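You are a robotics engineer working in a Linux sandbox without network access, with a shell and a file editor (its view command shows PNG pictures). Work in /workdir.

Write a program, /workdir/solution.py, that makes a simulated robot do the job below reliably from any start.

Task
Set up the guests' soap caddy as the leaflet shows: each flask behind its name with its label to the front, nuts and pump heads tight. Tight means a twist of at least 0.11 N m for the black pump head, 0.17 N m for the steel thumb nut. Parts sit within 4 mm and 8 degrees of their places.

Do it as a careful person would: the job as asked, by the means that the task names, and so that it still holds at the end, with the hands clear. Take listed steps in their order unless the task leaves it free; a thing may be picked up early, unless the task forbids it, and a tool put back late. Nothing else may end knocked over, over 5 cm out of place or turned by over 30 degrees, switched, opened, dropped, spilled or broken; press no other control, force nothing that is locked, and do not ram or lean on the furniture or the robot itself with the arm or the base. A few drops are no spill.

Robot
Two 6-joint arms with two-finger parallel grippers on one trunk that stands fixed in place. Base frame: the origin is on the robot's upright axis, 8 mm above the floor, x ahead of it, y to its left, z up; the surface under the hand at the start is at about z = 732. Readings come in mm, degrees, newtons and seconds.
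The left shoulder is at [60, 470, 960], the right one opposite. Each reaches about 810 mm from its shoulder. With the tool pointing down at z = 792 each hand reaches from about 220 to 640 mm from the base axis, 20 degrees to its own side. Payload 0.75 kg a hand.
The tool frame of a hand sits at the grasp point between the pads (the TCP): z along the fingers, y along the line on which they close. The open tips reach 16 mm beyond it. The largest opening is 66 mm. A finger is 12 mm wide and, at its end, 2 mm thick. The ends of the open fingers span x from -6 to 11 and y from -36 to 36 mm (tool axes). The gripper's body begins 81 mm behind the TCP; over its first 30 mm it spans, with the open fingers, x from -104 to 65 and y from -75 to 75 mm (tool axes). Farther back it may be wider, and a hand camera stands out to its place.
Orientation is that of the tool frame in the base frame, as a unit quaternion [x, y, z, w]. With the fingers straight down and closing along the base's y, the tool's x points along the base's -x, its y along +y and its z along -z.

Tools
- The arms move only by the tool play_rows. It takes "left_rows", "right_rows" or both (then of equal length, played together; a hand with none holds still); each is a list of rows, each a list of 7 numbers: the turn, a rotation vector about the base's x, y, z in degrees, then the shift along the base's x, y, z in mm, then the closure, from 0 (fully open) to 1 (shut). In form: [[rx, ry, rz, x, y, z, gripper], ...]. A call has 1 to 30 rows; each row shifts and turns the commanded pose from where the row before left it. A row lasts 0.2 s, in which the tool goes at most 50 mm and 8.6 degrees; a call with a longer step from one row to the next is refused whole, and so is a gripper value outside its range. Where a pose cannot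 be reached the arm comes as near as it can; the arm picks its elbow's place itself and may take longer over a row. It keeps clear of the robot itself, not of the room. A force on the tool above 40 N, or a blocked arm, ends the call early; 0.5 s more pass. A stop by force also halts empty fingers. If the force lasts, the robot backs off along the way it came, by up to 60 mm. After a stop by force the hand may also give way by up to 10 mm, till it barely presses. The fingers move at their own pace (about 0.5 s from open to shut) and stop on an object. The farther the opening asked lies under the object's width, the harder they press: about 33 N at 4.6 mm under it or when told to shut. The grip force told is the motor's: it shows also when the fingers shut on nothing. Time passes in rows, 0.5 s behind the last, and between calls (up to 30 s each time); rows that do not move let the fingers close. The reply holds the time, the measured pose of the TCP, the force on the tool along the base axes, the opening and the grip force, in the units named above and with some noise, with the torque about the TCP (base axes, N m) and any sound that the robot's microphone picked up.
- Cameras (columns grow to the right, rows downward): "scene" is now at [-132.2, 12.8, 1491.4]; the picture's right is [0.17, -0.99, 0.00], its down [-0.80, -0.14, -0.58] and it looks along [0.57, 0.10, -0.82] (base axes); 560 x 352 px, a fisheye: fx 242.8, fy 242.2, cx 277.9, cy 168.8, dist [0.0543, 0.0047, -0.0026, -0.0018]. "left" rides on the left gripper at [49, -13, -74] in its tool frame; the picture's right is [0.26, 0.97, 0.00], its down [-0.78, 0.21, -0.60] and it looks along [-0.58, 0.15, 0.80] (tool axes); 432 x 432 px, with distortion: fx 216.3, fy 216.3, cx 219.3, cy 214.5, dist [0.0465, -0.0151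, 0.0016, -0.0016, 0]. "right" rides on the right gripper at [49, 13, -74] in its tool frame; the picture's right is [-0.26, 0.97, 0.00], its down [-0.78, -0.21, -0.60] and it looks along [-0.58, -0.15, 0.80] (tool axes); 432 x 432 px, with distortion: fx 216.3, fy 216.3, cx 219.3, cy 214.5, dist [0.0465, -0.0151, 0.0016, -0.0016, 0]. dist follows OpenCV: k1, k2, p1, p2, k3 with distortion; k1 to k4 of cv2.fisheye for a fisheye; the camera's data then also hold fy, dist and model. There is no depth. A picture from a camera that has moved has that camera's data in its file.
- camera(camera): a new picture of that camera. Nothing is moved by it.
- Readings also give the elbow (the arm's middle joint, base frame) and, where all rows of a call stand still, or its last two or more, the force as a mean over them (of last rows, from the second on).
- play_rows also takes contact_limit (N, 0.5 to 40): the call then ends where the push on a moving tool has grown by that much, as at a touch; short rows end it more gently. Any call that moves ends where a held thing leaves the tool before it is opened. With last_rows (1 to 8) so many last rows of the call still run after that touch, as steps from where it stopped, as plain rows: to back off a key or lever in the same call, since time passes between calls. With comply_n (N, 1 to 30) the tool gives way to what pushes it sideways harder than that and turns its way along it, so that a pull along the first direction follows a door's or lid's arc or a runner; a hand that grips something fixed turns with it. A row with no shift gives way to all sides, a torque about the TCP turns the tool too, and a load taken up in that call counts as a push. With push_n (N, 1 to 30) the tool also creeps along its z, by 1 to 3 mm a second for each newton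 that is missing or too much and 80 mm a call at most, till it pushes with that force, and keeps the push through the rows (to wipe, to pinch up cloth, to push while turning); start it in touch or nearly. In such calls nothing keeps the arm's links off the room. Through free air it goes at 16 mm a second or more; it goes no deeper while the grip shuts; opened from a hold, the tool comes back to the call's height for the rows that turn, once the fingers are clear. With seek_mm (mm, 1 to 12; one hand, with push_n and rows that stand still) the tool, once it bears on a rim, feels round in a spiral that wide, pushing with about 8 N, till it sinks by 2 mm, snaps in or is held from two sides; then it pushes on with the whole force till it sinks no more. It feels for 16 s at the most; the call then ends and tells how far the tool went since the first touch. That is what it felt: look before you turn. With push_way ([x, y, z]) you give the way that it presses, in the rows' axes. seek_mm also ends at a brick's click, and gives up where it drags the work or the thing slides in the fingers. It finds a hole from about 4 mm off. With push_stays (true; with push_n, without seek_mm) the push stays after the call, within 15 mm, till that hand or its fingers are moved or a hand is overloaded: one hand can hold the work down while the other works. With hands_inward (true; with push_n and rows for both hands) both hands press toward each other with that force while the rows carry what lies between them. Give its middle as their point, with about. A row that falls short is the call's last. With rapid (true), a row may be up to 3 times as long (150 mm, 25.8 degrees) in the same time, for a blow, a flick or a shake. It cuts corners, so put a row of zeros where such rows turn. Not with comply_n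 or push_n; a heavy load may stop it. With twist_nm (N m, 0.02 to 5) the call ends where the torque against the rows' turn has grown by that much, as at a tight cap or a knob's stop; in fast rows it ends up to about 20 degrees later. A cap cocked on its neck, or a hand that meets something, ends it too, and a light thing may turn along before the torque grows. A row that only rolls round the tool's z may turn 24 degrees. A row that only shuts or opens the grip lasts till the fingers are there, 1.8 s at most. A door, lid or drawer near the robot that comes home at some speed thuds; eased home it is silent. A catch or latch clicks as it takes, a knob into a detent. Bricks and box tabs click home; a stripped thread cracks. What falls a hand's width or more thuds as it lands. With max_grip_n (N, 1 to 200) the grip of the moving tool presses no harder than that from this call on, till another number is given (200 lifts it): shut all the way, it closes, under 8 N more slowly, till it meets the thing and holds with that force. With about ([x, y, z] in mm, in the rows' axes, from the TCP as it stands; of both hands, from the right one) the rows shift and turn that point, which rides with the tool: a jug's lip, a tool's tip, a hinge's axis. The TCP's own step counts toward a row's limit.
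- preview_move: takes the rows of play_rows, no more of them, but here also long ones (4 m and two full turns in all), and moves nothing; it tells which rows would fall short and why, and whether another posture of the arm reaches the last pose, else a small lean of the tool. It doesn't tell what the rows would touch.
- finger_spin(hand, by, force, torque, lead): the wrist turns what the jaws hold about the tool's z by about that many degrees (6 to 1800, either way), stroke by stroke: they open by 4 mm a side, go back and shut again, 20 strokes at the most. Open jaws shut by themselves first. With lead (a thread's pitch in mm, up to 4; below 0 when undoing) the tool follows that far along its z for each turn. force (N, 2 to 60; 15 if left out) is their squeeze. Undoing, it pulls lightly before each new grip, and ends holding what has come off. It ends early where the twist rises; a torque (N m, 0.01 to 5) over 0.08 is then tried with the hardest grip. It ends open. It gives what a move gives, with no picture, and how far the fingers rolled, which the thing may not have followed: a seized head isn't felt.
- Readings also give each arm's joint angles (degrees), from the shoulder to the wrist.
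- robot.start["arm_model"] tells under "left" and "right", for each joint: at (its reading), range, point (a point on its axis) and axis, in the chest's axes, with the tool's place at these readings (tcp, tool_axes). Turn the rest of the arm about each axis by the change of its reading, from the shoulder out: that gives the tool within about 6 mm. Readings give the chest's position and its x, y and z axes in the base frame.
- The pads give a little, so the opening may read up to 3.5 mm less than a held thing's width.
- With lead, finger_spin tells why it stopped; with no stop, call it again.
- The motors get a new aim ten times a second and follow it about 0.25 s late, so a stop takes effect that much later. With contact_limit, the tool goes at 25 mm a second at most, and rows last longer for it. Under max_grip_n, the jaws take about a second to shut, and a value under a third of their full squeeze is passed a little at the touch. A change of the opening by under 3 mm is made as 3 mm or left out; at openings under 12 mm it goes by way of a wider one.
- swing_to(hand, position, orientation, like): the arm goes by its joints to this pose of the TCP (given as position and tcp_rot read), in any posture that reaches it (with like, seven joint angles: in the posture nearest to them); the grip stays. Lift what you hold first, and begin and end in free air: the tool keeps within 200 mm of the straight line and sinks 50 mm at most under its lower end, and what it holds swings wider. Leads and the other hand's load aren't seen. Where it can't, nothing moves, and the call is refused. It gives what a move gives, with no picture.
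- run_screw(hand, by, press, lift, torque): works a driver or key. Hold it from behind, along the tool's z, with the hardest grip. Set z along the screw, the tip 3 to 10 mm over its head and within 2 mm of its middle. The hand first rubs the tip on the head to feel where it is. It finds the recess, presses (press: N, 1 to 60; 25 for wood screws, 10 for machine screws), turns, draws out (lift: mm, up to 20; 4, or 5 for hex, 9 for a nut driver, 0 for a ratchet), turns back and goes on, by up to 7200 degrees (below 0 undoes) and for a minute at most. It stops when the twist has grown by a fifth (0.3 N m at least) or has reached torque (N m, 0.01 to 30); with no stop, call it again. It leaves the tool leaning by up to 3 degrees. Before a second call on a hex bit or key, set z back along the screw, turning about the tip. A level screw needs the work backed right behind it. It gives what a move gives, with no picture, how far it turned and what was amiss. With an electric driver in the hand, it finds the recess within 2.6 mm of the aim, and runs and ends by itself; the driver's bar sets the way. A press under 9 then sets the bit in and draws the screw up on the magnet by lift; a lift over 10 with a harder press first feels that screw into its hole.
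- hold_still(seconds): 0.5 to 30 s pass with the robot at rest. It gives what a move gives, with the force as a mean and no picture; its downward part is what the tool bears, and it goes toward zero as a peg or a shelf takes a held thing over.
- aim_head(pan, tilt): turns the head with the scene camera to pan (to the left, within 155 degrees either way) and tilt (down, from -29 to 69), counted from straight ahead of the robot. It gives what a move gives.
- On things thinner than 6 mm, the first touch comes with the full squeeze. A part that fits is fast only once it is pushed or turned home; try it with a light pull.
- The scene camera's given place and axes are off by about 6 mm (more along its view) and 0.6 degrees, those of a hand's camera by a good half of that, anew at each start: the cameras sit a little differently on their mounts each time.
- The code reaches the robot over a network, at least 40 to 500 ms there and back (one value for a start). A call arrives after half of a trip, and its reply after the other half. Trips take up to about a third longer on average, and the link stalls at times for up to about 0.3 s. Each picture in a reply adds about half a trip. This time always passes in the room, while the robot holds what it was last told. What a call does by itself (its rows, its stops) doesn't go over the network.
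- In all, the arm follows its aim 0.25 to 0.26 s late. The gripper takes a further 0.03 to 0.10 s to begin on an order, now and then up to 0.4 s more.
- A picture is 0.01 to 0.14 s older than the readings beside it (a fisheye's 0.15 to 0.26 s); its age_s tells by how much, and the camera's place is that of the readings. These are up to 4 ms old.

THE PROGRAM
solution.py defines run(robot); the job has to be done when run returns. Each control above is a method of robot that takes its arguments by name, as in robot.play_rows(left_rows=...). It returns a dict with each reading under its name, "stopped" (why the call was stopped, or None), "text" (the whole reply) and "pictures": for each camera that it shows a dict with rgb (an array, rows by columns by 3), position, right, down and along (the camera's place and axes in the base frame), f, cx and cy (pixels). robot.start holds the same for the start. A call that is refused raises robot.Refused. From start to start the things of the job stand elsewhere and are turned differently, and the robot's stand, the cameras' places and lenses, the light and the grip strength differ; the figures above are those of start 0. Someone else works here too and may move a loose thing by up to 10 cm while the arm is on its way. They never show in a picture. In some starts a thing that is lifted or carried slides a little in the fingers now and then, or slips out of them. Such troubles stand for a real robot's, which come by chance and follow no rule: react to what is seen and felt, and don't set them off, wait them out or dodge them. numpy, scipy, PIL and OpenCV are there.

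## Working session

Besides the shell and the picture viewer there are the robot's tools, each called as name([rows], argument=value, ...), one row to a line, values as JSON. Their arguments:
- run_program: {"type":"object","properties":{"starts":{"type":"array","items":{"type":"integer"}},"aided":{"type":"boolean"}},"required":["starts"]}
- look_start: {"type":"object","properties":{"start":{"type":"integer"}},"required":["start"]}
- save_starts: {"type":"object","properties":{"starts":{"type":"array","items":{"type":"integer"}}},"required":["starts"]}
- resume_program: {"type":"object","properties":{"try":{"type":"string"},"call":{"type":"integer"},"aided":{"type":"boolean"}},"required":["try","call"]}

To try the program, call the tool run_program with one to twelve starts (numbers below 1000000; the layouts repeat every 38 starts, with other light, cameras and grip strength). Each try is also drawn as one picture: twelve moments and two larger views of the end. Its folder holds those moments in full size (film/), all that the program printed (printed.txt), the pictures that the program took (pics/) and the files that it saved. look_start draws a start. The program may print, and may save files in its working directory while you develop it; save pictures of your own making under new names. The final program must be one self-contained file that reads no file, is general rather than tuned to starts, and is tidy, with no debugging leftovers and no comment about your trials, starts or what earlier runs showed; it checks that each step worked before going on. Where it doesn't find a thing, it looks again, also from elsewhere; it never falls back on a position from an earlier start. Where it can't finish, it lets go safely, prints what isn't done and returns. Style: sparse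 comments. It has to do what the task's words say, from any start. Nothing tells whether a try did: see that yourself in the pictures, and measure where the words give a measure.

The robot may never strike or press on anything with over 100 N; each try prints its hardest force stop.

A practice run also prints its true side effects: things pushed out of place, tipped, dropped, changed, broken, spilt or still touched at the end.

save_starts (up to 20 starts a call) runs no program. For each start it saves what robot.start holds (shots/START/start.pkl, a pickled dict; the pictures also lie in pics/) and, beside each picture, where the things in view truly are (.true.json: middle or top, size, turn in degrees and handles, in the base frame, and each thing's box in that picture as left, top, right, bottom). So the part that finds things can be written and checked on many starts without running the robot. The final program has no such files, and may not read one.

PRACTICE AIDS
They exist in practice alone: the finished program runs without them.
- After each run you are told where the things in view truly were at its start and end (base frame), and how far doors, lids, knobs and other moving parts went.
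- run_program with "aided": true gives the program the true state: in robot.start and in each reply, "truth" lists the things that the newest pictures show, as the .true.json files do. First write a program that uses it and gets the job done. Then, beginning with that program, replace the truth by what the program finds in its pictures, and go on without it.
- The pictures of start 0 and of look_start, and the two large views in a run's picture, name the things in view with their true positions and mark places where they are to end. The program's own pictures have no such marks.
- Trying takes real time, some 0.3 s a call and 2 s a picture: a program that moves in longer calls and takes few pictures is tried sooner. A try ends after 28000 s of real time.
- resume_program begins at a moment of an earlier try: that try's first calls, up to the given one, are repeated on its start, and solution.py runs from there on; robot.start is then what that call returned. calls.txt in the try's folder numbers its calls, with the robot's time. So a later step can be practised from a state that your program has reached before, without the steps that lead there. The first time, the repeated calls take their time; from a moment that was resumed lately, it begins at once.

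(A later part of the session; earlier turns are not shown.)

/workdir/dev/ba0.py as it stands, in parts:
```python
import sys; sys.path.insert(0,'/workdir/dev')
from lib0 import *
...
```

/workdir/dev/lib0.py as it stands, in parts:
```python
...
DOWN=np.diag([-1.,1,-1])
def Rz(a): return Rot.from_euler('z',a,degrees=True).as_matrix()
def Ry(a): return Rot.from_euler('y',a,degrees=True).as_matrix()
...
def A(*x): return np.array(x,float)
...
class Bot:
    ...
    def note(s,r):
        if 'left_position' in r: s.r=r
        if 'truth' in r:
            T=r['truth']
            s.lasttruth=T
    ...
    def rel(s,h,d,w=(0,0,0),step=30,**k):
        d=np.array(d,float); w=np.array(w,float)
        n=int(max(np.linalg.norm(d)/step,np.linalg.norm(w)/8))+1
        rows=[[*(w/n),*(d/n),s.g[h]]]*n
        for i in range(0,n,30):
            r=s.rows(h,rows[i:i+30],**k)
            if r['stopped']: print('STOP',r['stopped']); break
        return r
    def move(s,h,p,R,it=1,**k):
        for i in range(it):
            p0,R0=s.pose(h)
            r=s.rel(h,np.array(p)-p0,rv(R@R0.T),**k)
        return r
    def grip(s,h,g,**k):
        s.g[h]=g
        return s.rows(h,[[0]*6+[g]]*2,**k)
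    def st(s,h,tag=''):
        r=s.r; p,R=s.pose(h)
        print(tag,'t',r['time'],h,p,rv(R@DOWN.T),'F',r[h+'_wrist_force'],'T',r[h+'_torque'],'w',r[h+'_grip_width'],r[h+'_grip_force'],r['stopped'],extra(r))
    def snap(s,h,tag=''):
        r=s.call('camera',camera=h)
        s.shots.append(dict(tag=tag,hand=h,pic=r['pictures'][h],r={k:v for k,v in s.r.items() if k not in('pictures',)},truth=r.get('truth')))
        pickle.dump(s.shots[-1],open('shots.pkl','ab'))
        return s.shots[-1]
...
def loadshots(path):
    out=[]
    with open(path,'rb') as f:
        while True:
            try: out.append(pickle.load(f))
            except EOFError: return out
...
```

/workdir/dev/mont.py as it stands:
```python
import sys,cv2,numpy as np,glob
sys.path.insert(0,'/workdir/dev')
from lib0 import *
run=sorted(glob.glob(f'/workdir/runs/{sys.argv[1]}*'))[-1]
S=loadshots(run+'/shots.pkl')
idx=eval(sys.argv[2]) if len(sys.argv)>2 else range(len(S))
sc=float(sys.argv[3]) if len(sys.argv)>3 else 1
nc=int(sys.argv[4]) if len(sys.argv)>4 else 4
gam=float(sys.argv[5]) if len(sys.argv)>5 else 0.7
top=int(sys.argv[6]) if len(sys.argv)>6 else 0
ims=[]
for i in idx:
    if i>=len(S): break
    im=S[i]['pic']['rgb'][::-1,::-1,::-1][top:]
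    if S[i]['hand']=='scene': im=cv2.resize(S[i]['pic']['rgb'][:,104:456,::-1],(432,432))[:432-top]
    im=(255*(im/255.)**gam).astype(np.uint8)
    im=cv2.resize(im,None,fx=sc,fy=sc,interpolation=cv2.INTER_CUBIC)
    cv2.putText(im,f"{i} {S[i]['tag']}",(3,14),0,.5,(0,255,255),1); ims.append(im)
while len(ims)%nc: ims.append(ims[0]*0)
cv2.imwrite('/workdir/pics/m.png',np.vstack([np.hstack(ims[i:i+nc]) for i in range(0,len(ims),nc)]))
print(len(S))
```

View /workdir/pics/m.png

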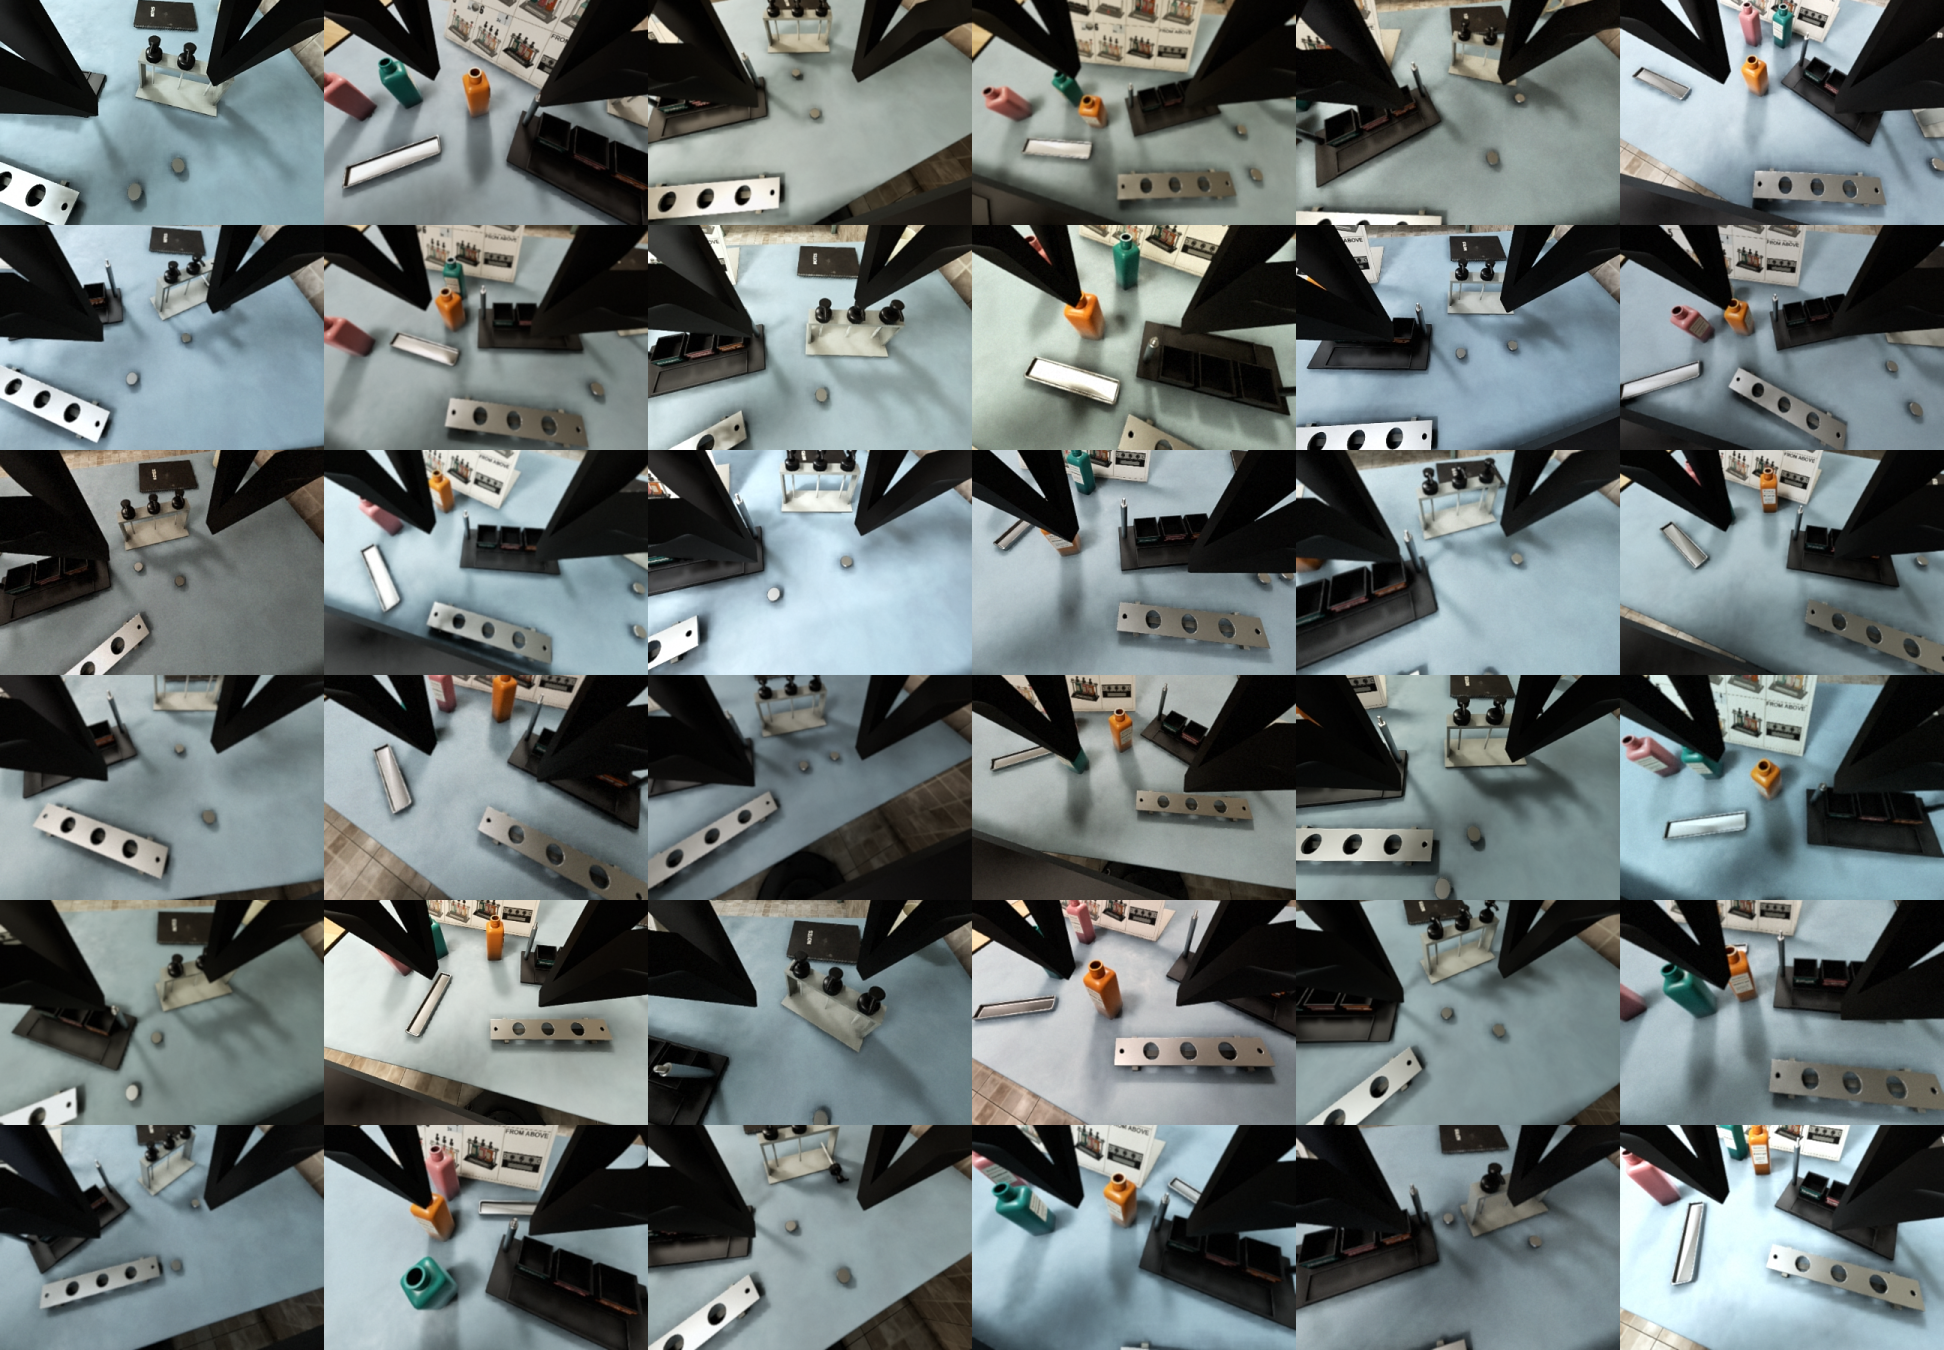

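```bash
mkdir -p /workdir/src && cd /workdir && cat > src/10_geometry.py <<'E'
"""Sets up the soap caddy: drip dish, flasks, lock plate, thumb nuts, pump heads.

Solid models of the parts are fitted to the edges in the pictures. One Kalman filter holds the
places of the parts and the errors of arms and cameras, and the hands are steered by it.
Lengths are in mm, angles in degrees, poses are 4 x 4 matrices.
"""
import itertools

import cv2
import numpy as np
from scipy.spatial import ConvexHull
from scipy.spatial.transform import Rotation

HANDS = ("left", "right")
RAD = np.pi / 180
norm = np.linalg.norm


# ---------------------------------------------------------------- poses and kinematics

def vec(*numbers):
    return np.array(numbers, float)


UP = vec(0, 0, 1)
DOWNWARD = np.diag([-1.0, 1.0, -1.0, 1.0])


def unit(v):
    return v / (norm(v, axis=-1, keepdims=True) + 1e-12)


def wrap(angle, period=360):
    return (angle + period / 2) % period - period / 2


def shift(*xyz):
    pose = np.eye(4)
    pose[:3, 3] = np.ravel(xyz)
    return pose


def turn(*rotvec):
    pose = np.eye(4)
    pose[:3, :3] = cv2.Rodrigues(np.ravel(rotvec) * RAD)[0]
    return pose


def spin(angle):
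    return turn(0, 0, angle)


def inverse(pose):
    result = np.eye(4)
    result[:3, :3] = pose[:3, :3].T
    result[:3, 3] = -pose[:3, 3] @ pose[:3, :3]
    return result


def apply(pose, points):
    return np.asarray(points) @ pose[:3, :3].T + pose[:3, 3]


def rotvec_of(pose):
    return Rotation.from_matrix(pose[:3, :3]).as_rotvec(degrees=True)


def heading(v):
    return np.arctan2(v[1], v[0]) / RAD


def yaw_of(pose):
    return heading(pose[:3, 0])


def tilt_of(pose):
    return np.arccos(np.clip(pose[2, 2], -1, 1)) / RAD


def nudged(pose, step):
    """The pose turned about its own origin by step[:3] and shifted by step[3:], in outer axes."""
    result = turn(step[:3]) @ pose
    result[:3, 3] = pose[:3, 3] + step[3:]
    return result


def step_between(start, end):
    return np.r_[rotvec_of(end[:3, :3] @ start[:3, :3].T), end[:3, 3] - start[:3, 3]]


def raised(pose, height):
    return shift(0, 0, height) @ pose


def twists(origin, axes=np.eye(3)):
    """Base-frame twists of turns about the axes through the origin and of shifts along them."""
    result = np.zeros((6, 6))
    result[:3, :3] = axes * RAD
    result[3:, :3] = np.cross(origin, axes.T).T * RAD
    result[3:, 3:] = axes
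    return result


SHOULDER = {"left": vec(60, 470, 960), "right": vec(60, -470, 960)}
SIDE = {"left": 1, "right": -1}
UPPER_ARM, FOREARM, HAND_LENGTH, ELBOW_BEND = 305.9, 300.0, 199.7, 11.3


def joints_for(hand, pose):
    """The six joint angles (signs as on the right arm) for a tool pose; None if out of reach."""
    wrist = pose[:3, 3] - pose[:3, 2] * HAND_LENGTH - SHOULDER[hand]
    span = norm(wrist)
    if not 60 < span < UPPER_ARM + FOREARM - 0.5:
        return None
    slope = np.arctan2(norm(wrist[:2]), wrist[2]) / RAD
    upper = slope - np.arccos((UPPER_ARM ** 2 + span ** 2 - FOREARM ** 2) / (2 * UPPER_ARM * span)) / RAD
    fore = slope + np.arccos((FOREARM ** 2 + span ** 2 - UPPER_ARM ** 2) / (2 * FOREARM * span)) / RAD
    m = (spin(heading(wrist)) @ turn(0, fore, 0))[:3, :3].T @ pose[:3, :3]
    return vec(heading(wrist), upper - ELBOW_BEND, fore - upper + ELBOW_BEND,
               heading(m[:, 2]), tilt_of(m), heading((-m[2, 0], m[2, 1])))


def arm_frames(hand, q):
    """Frames of the six joints, then the tool's."""
    waist = shift(SHOULDER[hand]) @ spin(q[0])
    upper = waist @ turn(0, q[1] + ELBOW_BEND, 0)
    elbow = upper @ shift(0, 0, UPPER_ARM) @ turn(0, q[2] - ELBOW_BEND, 0)
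    fore = elbow @ shift(0, 0, FOREARM) @ spin(q[3])
    wrist = fore @ turn(0, q[4], 0)
    roll = wrist @ spin(q[5])
    return waist, upper, elbow, fore, wrist, roll, roll @ shift(0, 0, HAND_LENGTH)


def joint_twists(frames):
    axes = np.array([frame[:3, k] for frame, k in zip(frames, (2, 1, 1, 2, 1, 2))])
    points = np.array([frame[:3, 3] for frame in frames[:6]])
    return np.hstack([axes, np.cross(points, axes)]).T * RAD
E
cat > src/20_solids.py <<'E'
# ---------------------------------------------------------------- solid models

# Brightness range against the table's, then blueness and greenness.
FINISH = {
    "table": (0.6, 1.1, 0, 0),
    "black": (0.0, 0.15, 0, 0),
    "black top": (0.16, 0.5, 0, 0),
    "steel": (0.3, 2.0, -0.15, 0),
    "grey": (0.55, 1.6, -0.2, 0),
    "label": (0.7, 1.6, -0.3, 0),
    "teal": (0.2, 0.58, 0.35, 0.25),
    "pink": (0.3, 1.0, -0.5, -0.25),
    "orange": (0.3, 1.0, -1.0, 0),
}
FINISHES = list(FINISH)
TONES = np.array(list(FINISH.values()))


class Solid:
    """A convex body, less some convex holes that open to its outside."""

    def __init__(self, points, finish="black", holes=(), drawn=True):
        self.points, self.holes, self.drawn = np.asarray(points, float), holes, drawn
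        self.finish = FINISHES.index(finish)
        hull = ConvexHull(self.points)
        self.planes = np.unique(hull.equations.round(5), axis=0)
        self.middle = (self.points.min(0) + self.points.max(0)) / 2
        self.radius = norm(self.points - self.middle, axis=1).max()
        face, corner = np.nonzero(hull.neighbors > np.arange(len(hull.neighbors))[:, None])
        sides = hull.equations[np.c_[face, hull.neighbors[face, corner]]]
        ends = np.c_[hull.simplices[face, (corner + 1) % 3], hull.simplices[face, (corner + 2) % 3]]
        bend = np.sum(sides[:, 0, :3] * sides[:, 1, :3], axis=1)
        real = bend < 0.9999
        self.sides, self.ends, self.sharp = sides[real], self.points[ends[real]], bend[real] < 0.6

    def edges(self, eye):
        facing = self.sides[..., :3] @ eye + self.sides[..., 3] > 0
        seen = (facing[:, 0] != facing[:, 1]) | (self.sharp & facing[:, 0])
        return np.concatenate([self.ends[seen]] + [hole.ends[hole.sharp] for hole in self.holes])

    def passage(self, eye, rays):
        """Where rays enter and leave, and through which faces."""
        slope = rays @ self.planes[:, :3].T
        reach = -(self.planes[:, :3] @ eye + self.planes[:, 3]) / (slope + 1e-12)
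        entries, exits = np.where(slope < 0, reach, 0), np.where(slope >= 0, reach, np.inf)
        return entries.max(1), exits.min(1), entries.argmax(1), exits.argmin(1)

    def hit(self, eye, rays):
        """Distance along each ray, and the surface's normal there."""
        near, far, face, _ = self.passage(eye, rays)
        normal = self.planes[face, :3]
        for hole in self.holes:
            start, end, _, wall = hole.passage(eye, rays)
            through = (start < near + 0.02) & (end > near)
            near[through], normal[through] = end[through], -hole.planes[wall[through], :3]
        return np.where(near < far - 0.02, near, np.inf), normal


def box(x, y, z):
    """Corner points; x and y are ranges or half widths."""
    return np.array(list(itertools.product(*[(-k, k) if np.isscalar(k) else k for k in (x, y, z)])), float)


def lathe(profile, x=0.0, y=0.0, sides=20):
    """Points of a body of revolution from (radius, height) pairs."""
    angles = np.arange(sides) * 2 * np.pi / sides
    grow = 2 / (1 + np.cos(np.pi / sides))
    return np.array([(x + grow * r * np.cos(a), y + grow * r * np.sin(a), z) for r, z in profile for a in angles])


def rounded(half_x, half_y, profile):
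    """Points of a rectangle that is widened by (radius, height) pairs."""
    return np.array([(sx * (half_x + r * np.cos(a)), sy * (half_y + r * np.sin(a)), z)
                     for r, z in profile for a in np.linspace(0, np.pi / 2, 4) for sx in (-1, 1) for sy in (-1, 1)])


def cast(bodies, eye, rays):
    """For rays from the eye into (solids, pose) bodies: distance, finish and number of the body hit."""
    depth, finish, owner = np.full(len(rays), np.inf), np.zeros(len(rays), int), np.full(len(rays), -1)
    for number, (solids, pose) in enumerate(bodies):
        local_eye, local_rays = apply(inverse(pose), eye), rays @ pose[:3, :3]
        for solid in solids:
            offset = solid.middle - local_eye
            close = np.nonzero((local_rays @ offset) ** 2 > offset @ offset - solid.radius ** 2)[0]
            if len(close):
                reach, normal = solid.hit(local_eye, local_rays[close])
                nearer = reach < depth[close]
                lit = (normal[nearer] @ pose[2, :3] > 0.8) & (FINISHES[solid.finish] == "black")
                close = close[nearer]
                depth[close], finish[close], owner[close] = reach[nearer], solid.finish + lit, number
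    return depth, finish, owner
E
cat > src/30_pictures.py <<'E'
# ---------------------------------------------------------------- pictures and their edges

def sample(image, pixels):
    flat = np.asarray(pixels, np.float32).reshape(-1, 2)
    padded = np.resize(flat, (len(flat) // 1024 + 1, 1024, 2))
    values = cv2.remap(image, padded, None, cv2.INTER_LINEAR, borderMode=cv2.BORDER_CONSTANT)
    return values.reshape((-1,) + image.shape[2:])[:len(flat)].reshape(np.shape(pixels)[:-1] + image.shape[2:])


class Picture:
    def __init__(self, camera, data, white=None):
        self.camera, self.rgb = camera, np.asarray(data["rgb"])[..., :3].astype(np.float32)
        self.given_pose = shift(data["position"])
        axes = np.array([data["right"], data["down"], data["along"]]).T
        self.given_pose[:3, :3] = Rotation.from_matrix(axes).as_matrix()
        self.pose = self.given_pose
        self.focal, self.centre = vec(data["f"], data.get("fy", data["f"])), vec(data["cx"], data["cy"])
        self.fisheye, self.lens = data.get("model") == "fisheye", np.array(data.get("dist", np.zeros(5)), float)
        self.white = self.table_colour() if white is None else white
        red, green, blue = np.moveaxis(self.rgb / self.white.astype(np.float32), 2, 0)
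        self.tone = np.dstack([cv2.GaussianBlur((red + green + blue) / 3, (0, 0), 0.6),
                               cv2.GaussianBlur(blue - red, (0, 0), 1.0),
                               cv2.GaussianBlur(green - (red + blue) / 2, (0, 0), 1.0)])
        self.slopes = [cv2.Scharr(self.tone, cv2.CV_32F, *order) / 32 for order in ((1, 0), (0, 1))]
        self.grain = 0.004 + 2 * float(np.median(np.abs(self.slopes[0][..., 0])))
        self.free = np.zeros(self.rgb.shape[:2], np.float32)
        self.free[3:-3, 3:-3] = 1

    def table_colour(self):
        """The table is the bluest of the large, light and even areas."""
        small = cv2.resize(self.rgb, None, fx=0.25, fy=0.25, interpolation=cv2.INTER_AREA)
        light = small.mean(2)
        even = cv2.morphologyEx(light, cv2.MORPH_GRADIENT, np.ones((3, 3))) < 0.15 * light
        colours = small[even & (light > 45) & (small[..., 0] > 0.5 * small[..., 1]) & (small.max(2) < 252)]
        if len(colours) < 20:
            return vec(130, 145, 155)
        blueness = colours[:, 2] / colours[:, 0]
        return np.median(colours[blueness >= 0.92 * np.percentile(blueness, 95)], axis=0)

    def to_pixels(self, local):
        if self.fisheye:
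            off = norm(local[..., :2], axis=-1) + 1e-9
            angle = np.arctan2(off, local[..., 2])
            bent = local[..., :2] * (angle * np.polyval(np.r_[self.lens[::-1], 1], angle ** 2) / off)[..., None]
        else:
            flat = np.clip(local[..., :2] / np.maximum(local[..., 2:], 1.0), -1.35, 1.35)
            x, y = flat[..., 0], flat[..., 1]
            k1, k2, p1, p2, k3 = self.lens
            r2 = x * x + y * y
            gain = 1 + r2 * (k1 + r2 * (k2 + r2 * k3)) + 2 * (p1 * y + p2 * x)
            bent = np.stack([x * gain + p2 * r2, y * gain + p1 * r2], axis=-1)
        return bent * self.focal + self.centre

    def project(self, points):
        return self.to_pixels(apply(inverse(self.pose), points))

    def rays(self, pixels):
        flat = ((np.asarray(pixels, float) - self.centre) / self.focal).reshape(-1, 1, 2)
        undo = cv2.fisheye.undistortPoints if self.fisheye else cv2.undistortPoints
        flat = undo(flat, np.eye(3), self.lens).reshape(-1, 2)
        return unit(np.c_[flat, np.ones(len(flat))]) @ self.pose[:3, :3].T

    def shows(self, points):
        return sample(self.free, self.project(points)) > 0.99


class Outline:
    """Points on the edges that some of the bodies should show in a picture."""

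    def __init__(self, picture, bodies, wanted, spacing=3.0, masked=True):
        eye = picture.pose[:3, 3]
        pixel = 1 / picture.focal[0]
        pieces = [np.zeros((0, 2, 3))]
        for number in wanted:
            solids, pose = bodies[number]
            local_eye = apply(inverse(pose), eye)
            pieces.append(apply(pose, np.concatenate([s.edges(local_eye) for s in solids if s.drawn])))
        ends = np.concatenate(pieces)
        owner = np.repeat(np.array(wanted, int), [len(piece) for piece in pieces[1:]])
        lengths = norm(unit(ends[:, 0] - eye) - unit(ends[:, 1] - eye), axis=1) / pixel
        marks = np.arange(spacing / 2, lengths.sum() - 1e-6, spacing)
        edge = np.searchsorted(np.cumsum(lengths), marks)
        share = (np.cumsum(lengths)[edge] - marks) / lengths[edge]
        points = ends[edge, 1] + share[:, None] * (ends[edge, 0] - ends[edge, 1])
        keep = picture.shows(points) if masked else unit(points - eye) @ picture.pose[:3, 2] > 0.45
        points, edge = points[keep], edge[keep]
        rays, distance = unit(points - eye), norm(points - eye, axis=1)
        across = unit(np.cross(rays, ends[edge, 1] - ends[edge, 0]))
        probes = np.concatenate([unit(rays + k * pixel * across) for k in (0, -1, 1)])
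        depth, finish, _ = (k.reshape(3, -1) for k in cast(bodies, eye, probes))
        before, after = TONES[finish[1]], TONES[finish[2]]
        brighter = (after[:, 0] > before[:, 1]) * 1.0 - (before[:, 0] > after[:, 1])
        hue = after[:, 2:] - before[:, 2:]
        plain = (finish[1] == finish[2]) & (finish[1] != FINISHES.index("steel"))
        keep = (depth[0] > distance - 1.5) & ~plain
        self.picture, self.points, self.owner = picture, points[keep], owner[edge[keep]]
        self.signed = np.c_[brighter, 1.5 * unit(hue)][keep]
        self.unsigned = (brighter[keep] == 0) * 0.8
        self.weight = np.where(finish[1] == finish[2], 0.4, 1.0)[keep]
        self.pixels = picture.project(self.points)
        self.motion = np.stack([picture.project(self.points + 0.01 * k) - self.pixels for k in np.eye(3)], axis=2) * 100
        along = unit(np.einsum("nij,nj->ni", self.motion, (ends[edge, 1] - ends[edge, 0])[keep]))
        self.normals = np.c_[-along[:, 1], along[:, 0]]
        pull = np.einsum("ni,nij->nj", self.normals, self.motion)
        self.by_twist = np.c_[np.cross(self.points, pull), pull]

    def response(self, pixels):
        """How well the picture shows each point's edge at pixels[..., point, :]."""
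        dx, dy = (sample(slope, pixels) for slope in self.picture.slopes)
        nx, ny = self.normals[:, :1].astype(np.float32), self.normals[:, 1:].astype(np.float32)
        across, along = dx * nx + dy * ny, dy * nx - dx * ny
        signed = self.signed.astype(np.float32)
        strength = np.einsum("...nc,nc->...n", across, signed) + self.unsigned * np.abs(across[..., 0])
        askew = np.abs(np.einsum("...nc,nc->...n", along, signed)) + self.unsigned * np.abs(along[..., 0])
        return strength, askew

    def candidates(self, reach):
        """Offsets along the normals of up to four edges near each point, and their credibility."""
        steps = np.arange(-reach - 0.5, reach + 0.6, 0.5)
        strength, askew = (k.T for k in self.response(self.pixels + steps[:, None, None] * self.normals))
        left, middle, right = strength[:, :-2], strength[:, 1:-1], strength[:, 2:]
        clear = np.maximum(middle - askew[:, 1:-1] - self.picture.grain, 0) * ((middle >= left) & (middle > right))
        offsets = steps[1:-1] + np.clip(0.25 * (right - left) / np.maximum(2 * middle - left - right, 1e-9), -0.3, 0.3)
        credit = clear / (clear + self.picture.grain + 0.15 * clear.max(1, keepdims=True))
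        best = np.argsort(-credit, axis=1)[:, :4]
        return np.take_along_axis(offsets, best, 1), np.take_along_axis(credit, best, 1)
E
cat > dev/core.py <<'E'
import glob,sys
sys.path.insert(0,'/workdir/dev')
import pickle,time,json
from lib0 import loadshots,scatter
for _f in sorted(glob.glob('/workdir/src/*.py')):
    exec(compile(open(_f).read(),_f,'exec'))
np.set_printoptions(suppress=True,linewidth=200,precision=2)
cv2.setNumThreads(1)
def rundir(k): return sorted(glob.glob(f'/workdir/runs/{k}*'))[-1]
def draw(pic,o=None,sc=3,roi=None,gam=0.6,good=None,flip=True,text='',size=None):
    im=(255*(pic.rgb[...,::-1]/255.)**gam).astype(np.uint8)
    im=im.copy(); m=(pic.free<.5); im[m,0]=np.minimum(im[m,0].astype(int)+40,255)
    H,W=im.shape[:2]
    if roi is None: x0,y0,x1,y1=0,0,W,H
    else:
        lo,hi=(o.pixels.min(0),o.pixels.max(0)) if roi is True and len(o.pixels) else ((0,0),(W,H)) if roi is True else (roi.min(0),roi.max(0))
        c=(np.array(lo)+hi)/2; asp=size[0]/size[1]; w=min(max(hi[0]-lo[0]+16,(hi[1]-lo[1]+16)*asp),W,H*asp); h=w/asp
        x0=int(np.clip(c[0]-w/2,0,W-w)); y0=int(np.clip(c[1]-h/2,0,H-h)); x1=x0+int(w); y1=y0+int(h); sc=size[0]/(x1-x0)
    im=cv2.resize(im[y0:y1,x0:x1],None,fx=sc,fy=sc,interpolation=cv2.INTER_CUBIC)
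    if o is not None:
        for i,p in enumerate(o.pixels):
            q=((p-[x0,y0]+.5)*sc-.5)
            cv2.circle(im,(int(q[0]*8),int(q[1]*8)),8 if sc>1.6 else 4,(0,255,0) if good is None or good[i]>.3 else (0,0,255),-1,cv2.LINE_AA,3)
    if flip and not pic.fisheye: im=im[::-1,::-1].copy()
    if size is not None: im=cv2.resize(im,size)
    for i,t in enumerate(text.split('\n')):
        cv2.putText(im,t,(3,14+15*i),0,.45,(0,0,0),3); cv2.putText(im,t,(3,14+15*i),0,.45,(0,255,255),1)
    return im
def montage(ims,nc,fn='/workdir/pics/m.png'):
    ims=list(ims)
    while len(ims)%nc: ims.append(ims[0]*0)
    cv2.imwrite(fn,np.vstack([np.hstack(ims[i:i+nc]) for i in range(0,len(ims),nc)]))
def soft(offs,cred,pred,sig):
    w=cred*np.exp(-.5*((offs-pred[:,None])/sig)**2); W=w.sum(1)
    return (w*offs).sum(1)/(W+1e-9),W/(W+.15)
def coarse(pic,bodies,wanted,R=30):
    """shift the camera so that the outline matches best"""
    o=Outline(pic,bodies,wanted,4)
    g=np.stack(np.meshgrid(np.arange(-R,R+1,1.5),np.arange(-R,R+1,1.5)),-1).reshape(-1,1,2)
    s,a=o.response(o.pixels+g); s=np.maximum(s-a-pic.grain,0); s=(s/(s+.03)*o.weight).mean(1)
    d=g[s.argmax(),0]
    c=o.pixels.mean(0); r0,r1=pic.rays([c,c+d])
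    pic.pose=nudged(pic.pose,np.r_[np.cross(r1,r0)/RAD,0,0,0])
def fitcam(pic,bodies,wanted,prior=(3,3,3,10,10,10),sched=((8,(4,3,2)),(5,(2,1.5,1)),(3,(1,.7,.7)))):
    P=np.diag(1/np.array(prior,float)**2)
    for reach,sigs in sched:
        o=Outline(pic,bodies,wanted); offs,cred=o.candidates(reach)
        J=-o.by_twist@twists(pic.pose[:3,3]); x=np.zeros(6); x0=step_between(pic.given_pose,pic.pose)
        for sig in np.repeat(sigs,2):
            d,w=soft(offs,cred,J@x,sig); w=w*o.weight/sig**2
            H=J.T@(J*w[:,None])+P; x=np.linalg.solve(H,J.T@(w*d)-P@x0)
        pic.pose=nudged(pic.pose,x)
    o=Outline(pic,bodies,wanted); offs,cred=o.candidates(2)
    d,w=soft(offs,cred,np.zeros(len(offs)),.7)
    pic.H=H-P
    return o,w,d
def fitshape(pics,make,g,free,pose,iters=6,prior=(3,3,3,10,10,10),others=(),sig=.8):
    """make(g)->solids with a fixed order of points; refine the sizes in free"""
    for it in range(iters):
        sol=make(g); V=np.concatenate([k.points for s in sol for k in (s,*s.holes)])
        dV=[]
        for k in free:
            g2=dict(g); g2[k]+=.01; dV.append((np.concatenate([k.points for s in make(g2) for k in (s,*s.holes)])-V)*100)
        dV=np.array(dV); E=np.concatenate([k.ends for s in sol for k in (s,*s.holes)])
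        from scipy.spatial import cKDTree
        EI=cKDTree(V).query(E)[1]
        Hs=np.eye(len(free))*.3; bs=np.zeros(len(free)); out=[]
        for n,pic in enumerate(pics):
            T=pose[n] if isinstance(pose,list) else pose
            bodies=[(sol,T),*others]
            o,w,d=fitcam(pic,bodies,[0],prior,((3,(1.5,1)),(2,(.8,))))
            out.append((o,w))
            d,w=soft(*o.candidates(3),np.zeros(len(w)),sig if it>2 else 1.5); w=w*o.weight
            X=apply(inverse(T),o.points); ab=E[:,1]-E[:,0]
            t=np.clip(((X[:,None]-E[:,0])*ab).sum(2)/(ab**2).sum(1),0,1); e=norm(E[:,0]+t[...,None]*ab-X[:,None],axis=2).argmin(1); t=t[np.arange(len(e)),e][:,None]
            dX=(dV[:,EI[e,0]]*(1-t)+dV[:,EI[e,1]]*t)@T[:3,:3].T
            G=(dX*o.by_twist[:,3:]).sum(2).T; J=-o.by_twist@twists(pic.pose[:3,3])
            P=np.diag(1/np.array(prior,float)**2); x0=step_between(pic.given_pose,pic.pose)
            Hc=J.T@(J*w[:,None])+P; C=G.T@(J*w[:,None])
            Hs+=G.T@(G*w[:,None])-C@np.linalg.solve(Hc,C.T); bs+=G.T@(w*d)-C@np.linalg.solve(Hc,J.T@(w*d)-P@x0)
        dx=np.linalg.solve(Hs,bs)
        for k,v in zip(free,dx): g[k]+=float(np.clip(v,-1.5,1.5))
    print({k:(round(g[k],2),round(float(s),2)) for k,s in zip(free,np.sqrt(np.diag(np.linalg.inv(Hs))))})
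    return out
def darkmask(S,h):
    m=np.max([s['pic']['rgb'].mean(2) for s in S if s['hand']==h],axis=0)
    m=np.percentile([s['pic']['rgb'].mean(2) for s in S if s['hand']==h],75,axis=0)<65
    m=cv2.morphologyEx(m.astype(np.uint8),cv2.MORPH_OPEN,np.ones((3,3)))
    return 1-cv2.dilate(m,np.ones((9,9))).astype(np.float32)
E
cat > dev/g_caddy.py <<'E'
from core import *
S=loadshots(rundir('005')+'/shots.pkl')
def make(g):
    G=type('G',(),g); s=[Solid(box(126,55,(0,G.zb)))]
    s.append(Solid(box(G.rox,(G.ry0,G.ry1),(G.zb,G.zr)),holes=[Solid(box(G.rix,(G.riy0,G.riy1),(G.zb,G.zr)))]))
    for i,c in zip((-1,0,1),('teal','pink','orange')):
        o=vec(i*G.sp,G.py,0)
        s.append(Solid(box(G.ho,G.ho,(G.zb,G.zp))+o,holes=[Solid(box(G.hi,G.hi,(G.zb,G.zp))+o)]))
        s.append(Solid(box(G.tx,(-G.ho-.3,-G.ho),(G.t0,G.t1))+o,c))
    for i in(-1,1):
        s.append(Solid(lathe([(G.rp,G.zb),(G.rp,G.zpost-1),(G.rp-1,G.zpost)],i*G.px,G.ppy),'steel'))
        s.append(Solid(lathe([(G.rs,G.zpost),(G.rs,G.zs-1),(G.rs-1,G.zs)],i*G.px,G.ppy),'steel'))
    return s
g=dict(zb=6,rox=90,ry0=-53,ry1=-7,zr=10,rix=87,riy0=-50,riy1=-10,sp=62,py=24,ho=26.5,hi=24,zp=42,tx=24,t0=35,t1=41,rp=7,zpost=130,px=112,ppy=24,rs=3.5,zs=146)
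T=shift(388,-113,730)@spin(-101); m=darkmask(S,'right')
pics=[Picture('right',S[i]['pic']) for i in [0,1,2,3,4,5,6,7,8,9,10,11]]
for p in pics:
    p.free*=m; B=[(make(g),T)]
    p.given_pose=p.pose=nudged(p.pose,vec(.6,.5,-1,-2,-1,6))
    coarse(p,B,[0],10); fitcam(p,B,[0])
out=fitshape(pics,make,g,list(g),T,8)
for p in pics: print(step_between(p.given_pose,p.pose),p.white,p.grain)
montage([draw(p,o,good=w,roi=True,size=(900,560)) for p,(o,w) in [(pics[i],out[i]) for i in (2,6,9,11)]],2)
E
cd dev && time python3 g_caddy.py
```

```text
{'zb': (3.74, 0.28), 'rox': (88.0, 0.26), 'ry0': (-53.43, 0.08), 'ry1': (-8.4, 0.71), 'zr': (10.45, 0.25), 'rix': (86.34, 0.11), 'riy0': (-50.15, 0.12), 'riy1': (-11.44, 0.14), 'sp': (61.36, 0.06), 'py': (24.92, 0.08), 'ho': (26.14, 0.04), 'hi': (24.77, 0.04), 'zp': (41.04, 0.25), 'tx': (22.93, 0.19), 't0': (33.07, 0.27), 't1': (38.08, 0.26), 'rp': (6.24, 0.04), 'zpost': (126.96, 0.39), 'px': (111.3, 0.12), 'ppy': (24.75, 0.12), 'rs': (2.72, 0.08), 'zs': (141.81, 0.4)}
[ 0.16 -0.26 -0.1   1.31  0.85 -3.77] [146.59 156.03 159.62] 0.013062808007001877
[ 0.11 -0.59  0.04  1.82 -0.8  -3.68] [152.25 161.62 163.94] 0.013015936404466629
[ 0.3   0.54 -0.28  2.42  2.09 -3.05] [164.56 174.69 178.88] 0.013052933193743229
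[ 0.45 -0.15 -0.21  0.24  0.92 -5.48] [156.06 166.   169.31] 0.015010441929101944
[ 0.83 -1.3  -0.17 -7.29 -2.4  -7.71] [145.78 155.06 158.81] 0.013667698293924332
[ 0.39  0.29 -0.1   0.87 -2.07 -5.77] [147.88 157.12 160.25] 0.01136980326473713
[ 0.34 -0.07  0.01  0.38 -2.75 -6.02] [154.19 164.   167.91] 0.011687091827392578
[  1.37   0.17  -0.25   2.14   0.37 -11.95] [173.19 183.94 188.31] 0.014771697387099266
[ 0.46 -0.13  0.02  0.8  -0.26 -7.1 ] [171.56 182.25 185.81] 0.014081546381115913
[ 0.17  0.03 -0.01  2.72  0.53 -7.67] [162.12 172.81 175.  ] 0.011627051323652268
[ 0.17  0.31  0.23  7.01 -5.74 -5.65] [149.66 159.25 163.  ] 0.012155619725584984
[ 0.29  0.21  0.54  2.64 -4.53 -3.97] [152.31 160.97 164.62] 0.012715743198990822
real	0m7.163s
user	0m6.748s
sys	0m0.491s
```

View /workdir/pics/m.png

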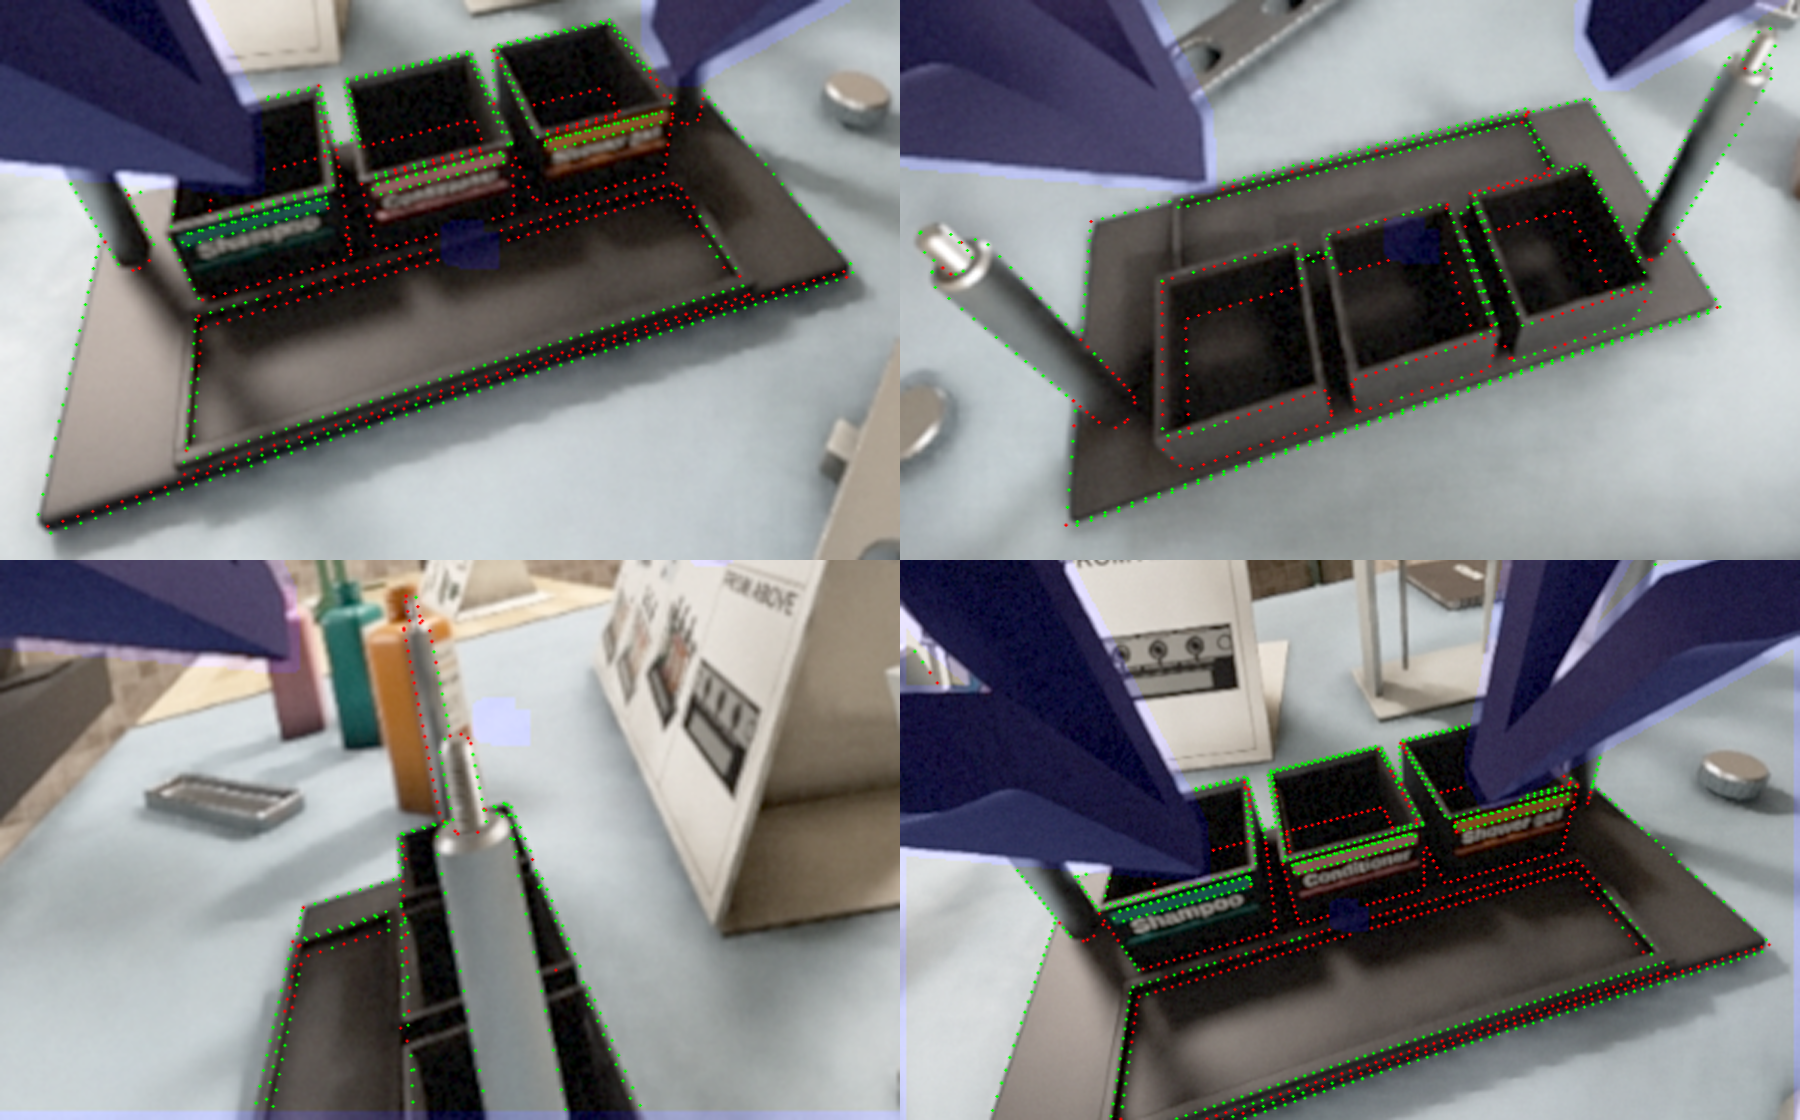

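```bash
cd /workdir && cat > solution.py <<'E'
import sys; sys.path.insert(0,'/workdir/dev')
from lib0 import *
def run(robot):
    b=Bot(robot)
    b.move('left',A(400,400,1150),Ry(-75)@DOWN)
    b.move('right',A(400,-400,1150),Ry(-75)@DOWN)
    for h in('left','right'):
        for g in(0,.33,.63,1):
            b.grip(h,g); b.rel(h,[0,0,0]); b.st(h); b.snap(h,f'{h} {b.r[h+"_grip_width"]}')
        b.grip(h,0)
    b.move('right',A(400,-200,1080),DOWN)
    b.move('left',A(400,-20,1130),Rz(-80)@Ry(-55)@DOWN)
    for yaw in(0,45,90,180,):
        b.move('right',A(400,-200,1080),Rz(yaw)@DOWN); b.snap('left',f'yaw{yaw}')
    b.move('right',A(400,-200,1080),Rz(90)@DOWN)
    b.move('right',A(400,-200,1080),Rz(-20)@DOWN)
    b.move('right',A(400,-200,1080),Rz(-90)@DOWN); b.snap('left','yaw-90')
    b.grip('right',1); b.snap('left','yaw-90')
    b.move('right',A(400,-90,1080),Rz(-90)@DOWN); b.snap('left','yaw-90')
    b.move('right',A(400,-90,1080),Rz(0)@DOWN); b.snap('left','yaw0')
E
```

```text
(no output)
```

run_program(starts=[35])

```text
start 35: the program ran to its end; ended at 54 s after 48 calls; force stops 0; side effects: none; picture: runs/007_start35/film.png
truly, at the start (base frame, mm): black bottle caddy middle [496.0, 18.0, 812.0], turned -107.0 degrees; steel drip dish middle [377.0, 308.0, 746.0], turned -160.0 degrees; teal shampoo flask middle [644.0, 301.0, 810.0], turned -104.0 degrees; pink conditioner flask middle [463.0, 415.0, 810.0], turned 131.0 degrees; orange shower gel flask middle [598.0, 213.0, 810.0], turned -76.0 degrees; silver lock plate middle [362.0, 15.0, 756.0], turned -93.0 degrees; steel thumb nut middle [305.0, -190.0, 746.0], turned -8.0 degrees; steel thumb nut middle [277.0, -227.0, 746.0], turned -93.0 degrees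; black pump head middle [387.0, -236.0, 828.0], turned -123.0 degrees; black pump head middle [331.0, -277.0, 765.0], turned 73.0 degrees; black pump head middle [320.0, -340.0, 828.0], turned -123.0 degrees; grey plate rest middle [362.0, 15.0, 746.0], turned -93.0 degrees; grey drying stand middle [360.0, -292.0, 796.0], turned -123.0 degrees
truly, at the end (base frame, mm): black bottle caddy middle [496.0, 18.0, 812.0], turned -107.0 degrees; steel drip dish middle [377.0, 308.0, 746.0], turned -160.0 degrees; teal shampoo flask middle [644.0, 301.0, 810.0], turned -104.0 degrees; pink conditioner flask middle [463.0, 415.0, 810.0], turned 131.0 degrees; orange shower gel flask middle [598.0, 213.0, 810.0], turned -76.0 degrees; silver lock plate middle [362.0, 15.0, 756.0], turned -93.0 degrees; steel thumb nut middle [305.0, -190.0, 746.0], turned -8.0 degrees; steel thumb nut middle [277.0, -227.0, 746.0], turned -93.0 degrees; black pump head middle [387.0, -236.0, 828.0], turned -123.0 degrees; black pump head middle [331.0, -277.0, 765.0], turned 73.0 degrees; black pump head middle [320.0, -340.0, 828.0], turned -123.0 degrees; grey plate rest middle [362.0, 15.0, 746.0], turned -93.0 degrees; grey drying stand middle [360.0, -292.0, 796.0], turned -123.0 degrees
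 t 7.4 left [ 402.8  400.6 1152.4] [ -0.49 -74.47  -0.37] F [4.0, -3.2, 2.8] T [-0.02, 0.09, 0.22] w 65.9 0.0 None []
 t 9.5 left [ 403.1  401.6 1152.9] [ -0.62 -74.47  -0.86] F [4.3, -4.3, 3.0] T [0.09, 0.12, 0.21] w 44.0 0.1 None []
 t 11.6 left [ 402.9  401.8 1153.1] [ -0.74 -74.79  -0.49] F [5.0, -1.0, 2.9] T [-0.09, -0.02, -0.07] w 24.0 0.1 None []
 t 13.7 left [ 402.4  400.7 1153.7] [ -0.74 -75.04  -0.62] F [4.0, -2.3, 1.2] T [-0.07, 0.0, -0.13] w 0.0 15.8 None []
 t 17.1 right [ 402.4 -397.  1149.7] [  0.37 -74.47   0.98] F [3.8, 2.8, 3.1] T [-0.01, 0.05, -0.16] w 65.9 0.0 None []
 t 19.2 right [ 402.7 -397.7 1149.9] [  0.37 -74.72   0.62] F [4.0, 2.2, 3.2] T [0.04, 0.04, -0.1] w 44.0 0.1 None []
 t 21.3 right [ 402.7 -397.7 1149.8] [  0.49 -74.72   0.62] F [4.2, -0.3, 0.0] T [0.0, -0.06, 0.15] w 24.0 0.1 None []
 t 23.5 right [ 402.6 -397.6 1149.7] [  0.62 -74.72   0.49] F [4.3, 0.6, 0.3] T [-0.02, -0.1, 0.16] w 0.0 15.5 None []
```

```bash
cd /workdir && python3 dev/mont.py 007 "range(16)" 1.1 4 0.6
```

```text
16
```

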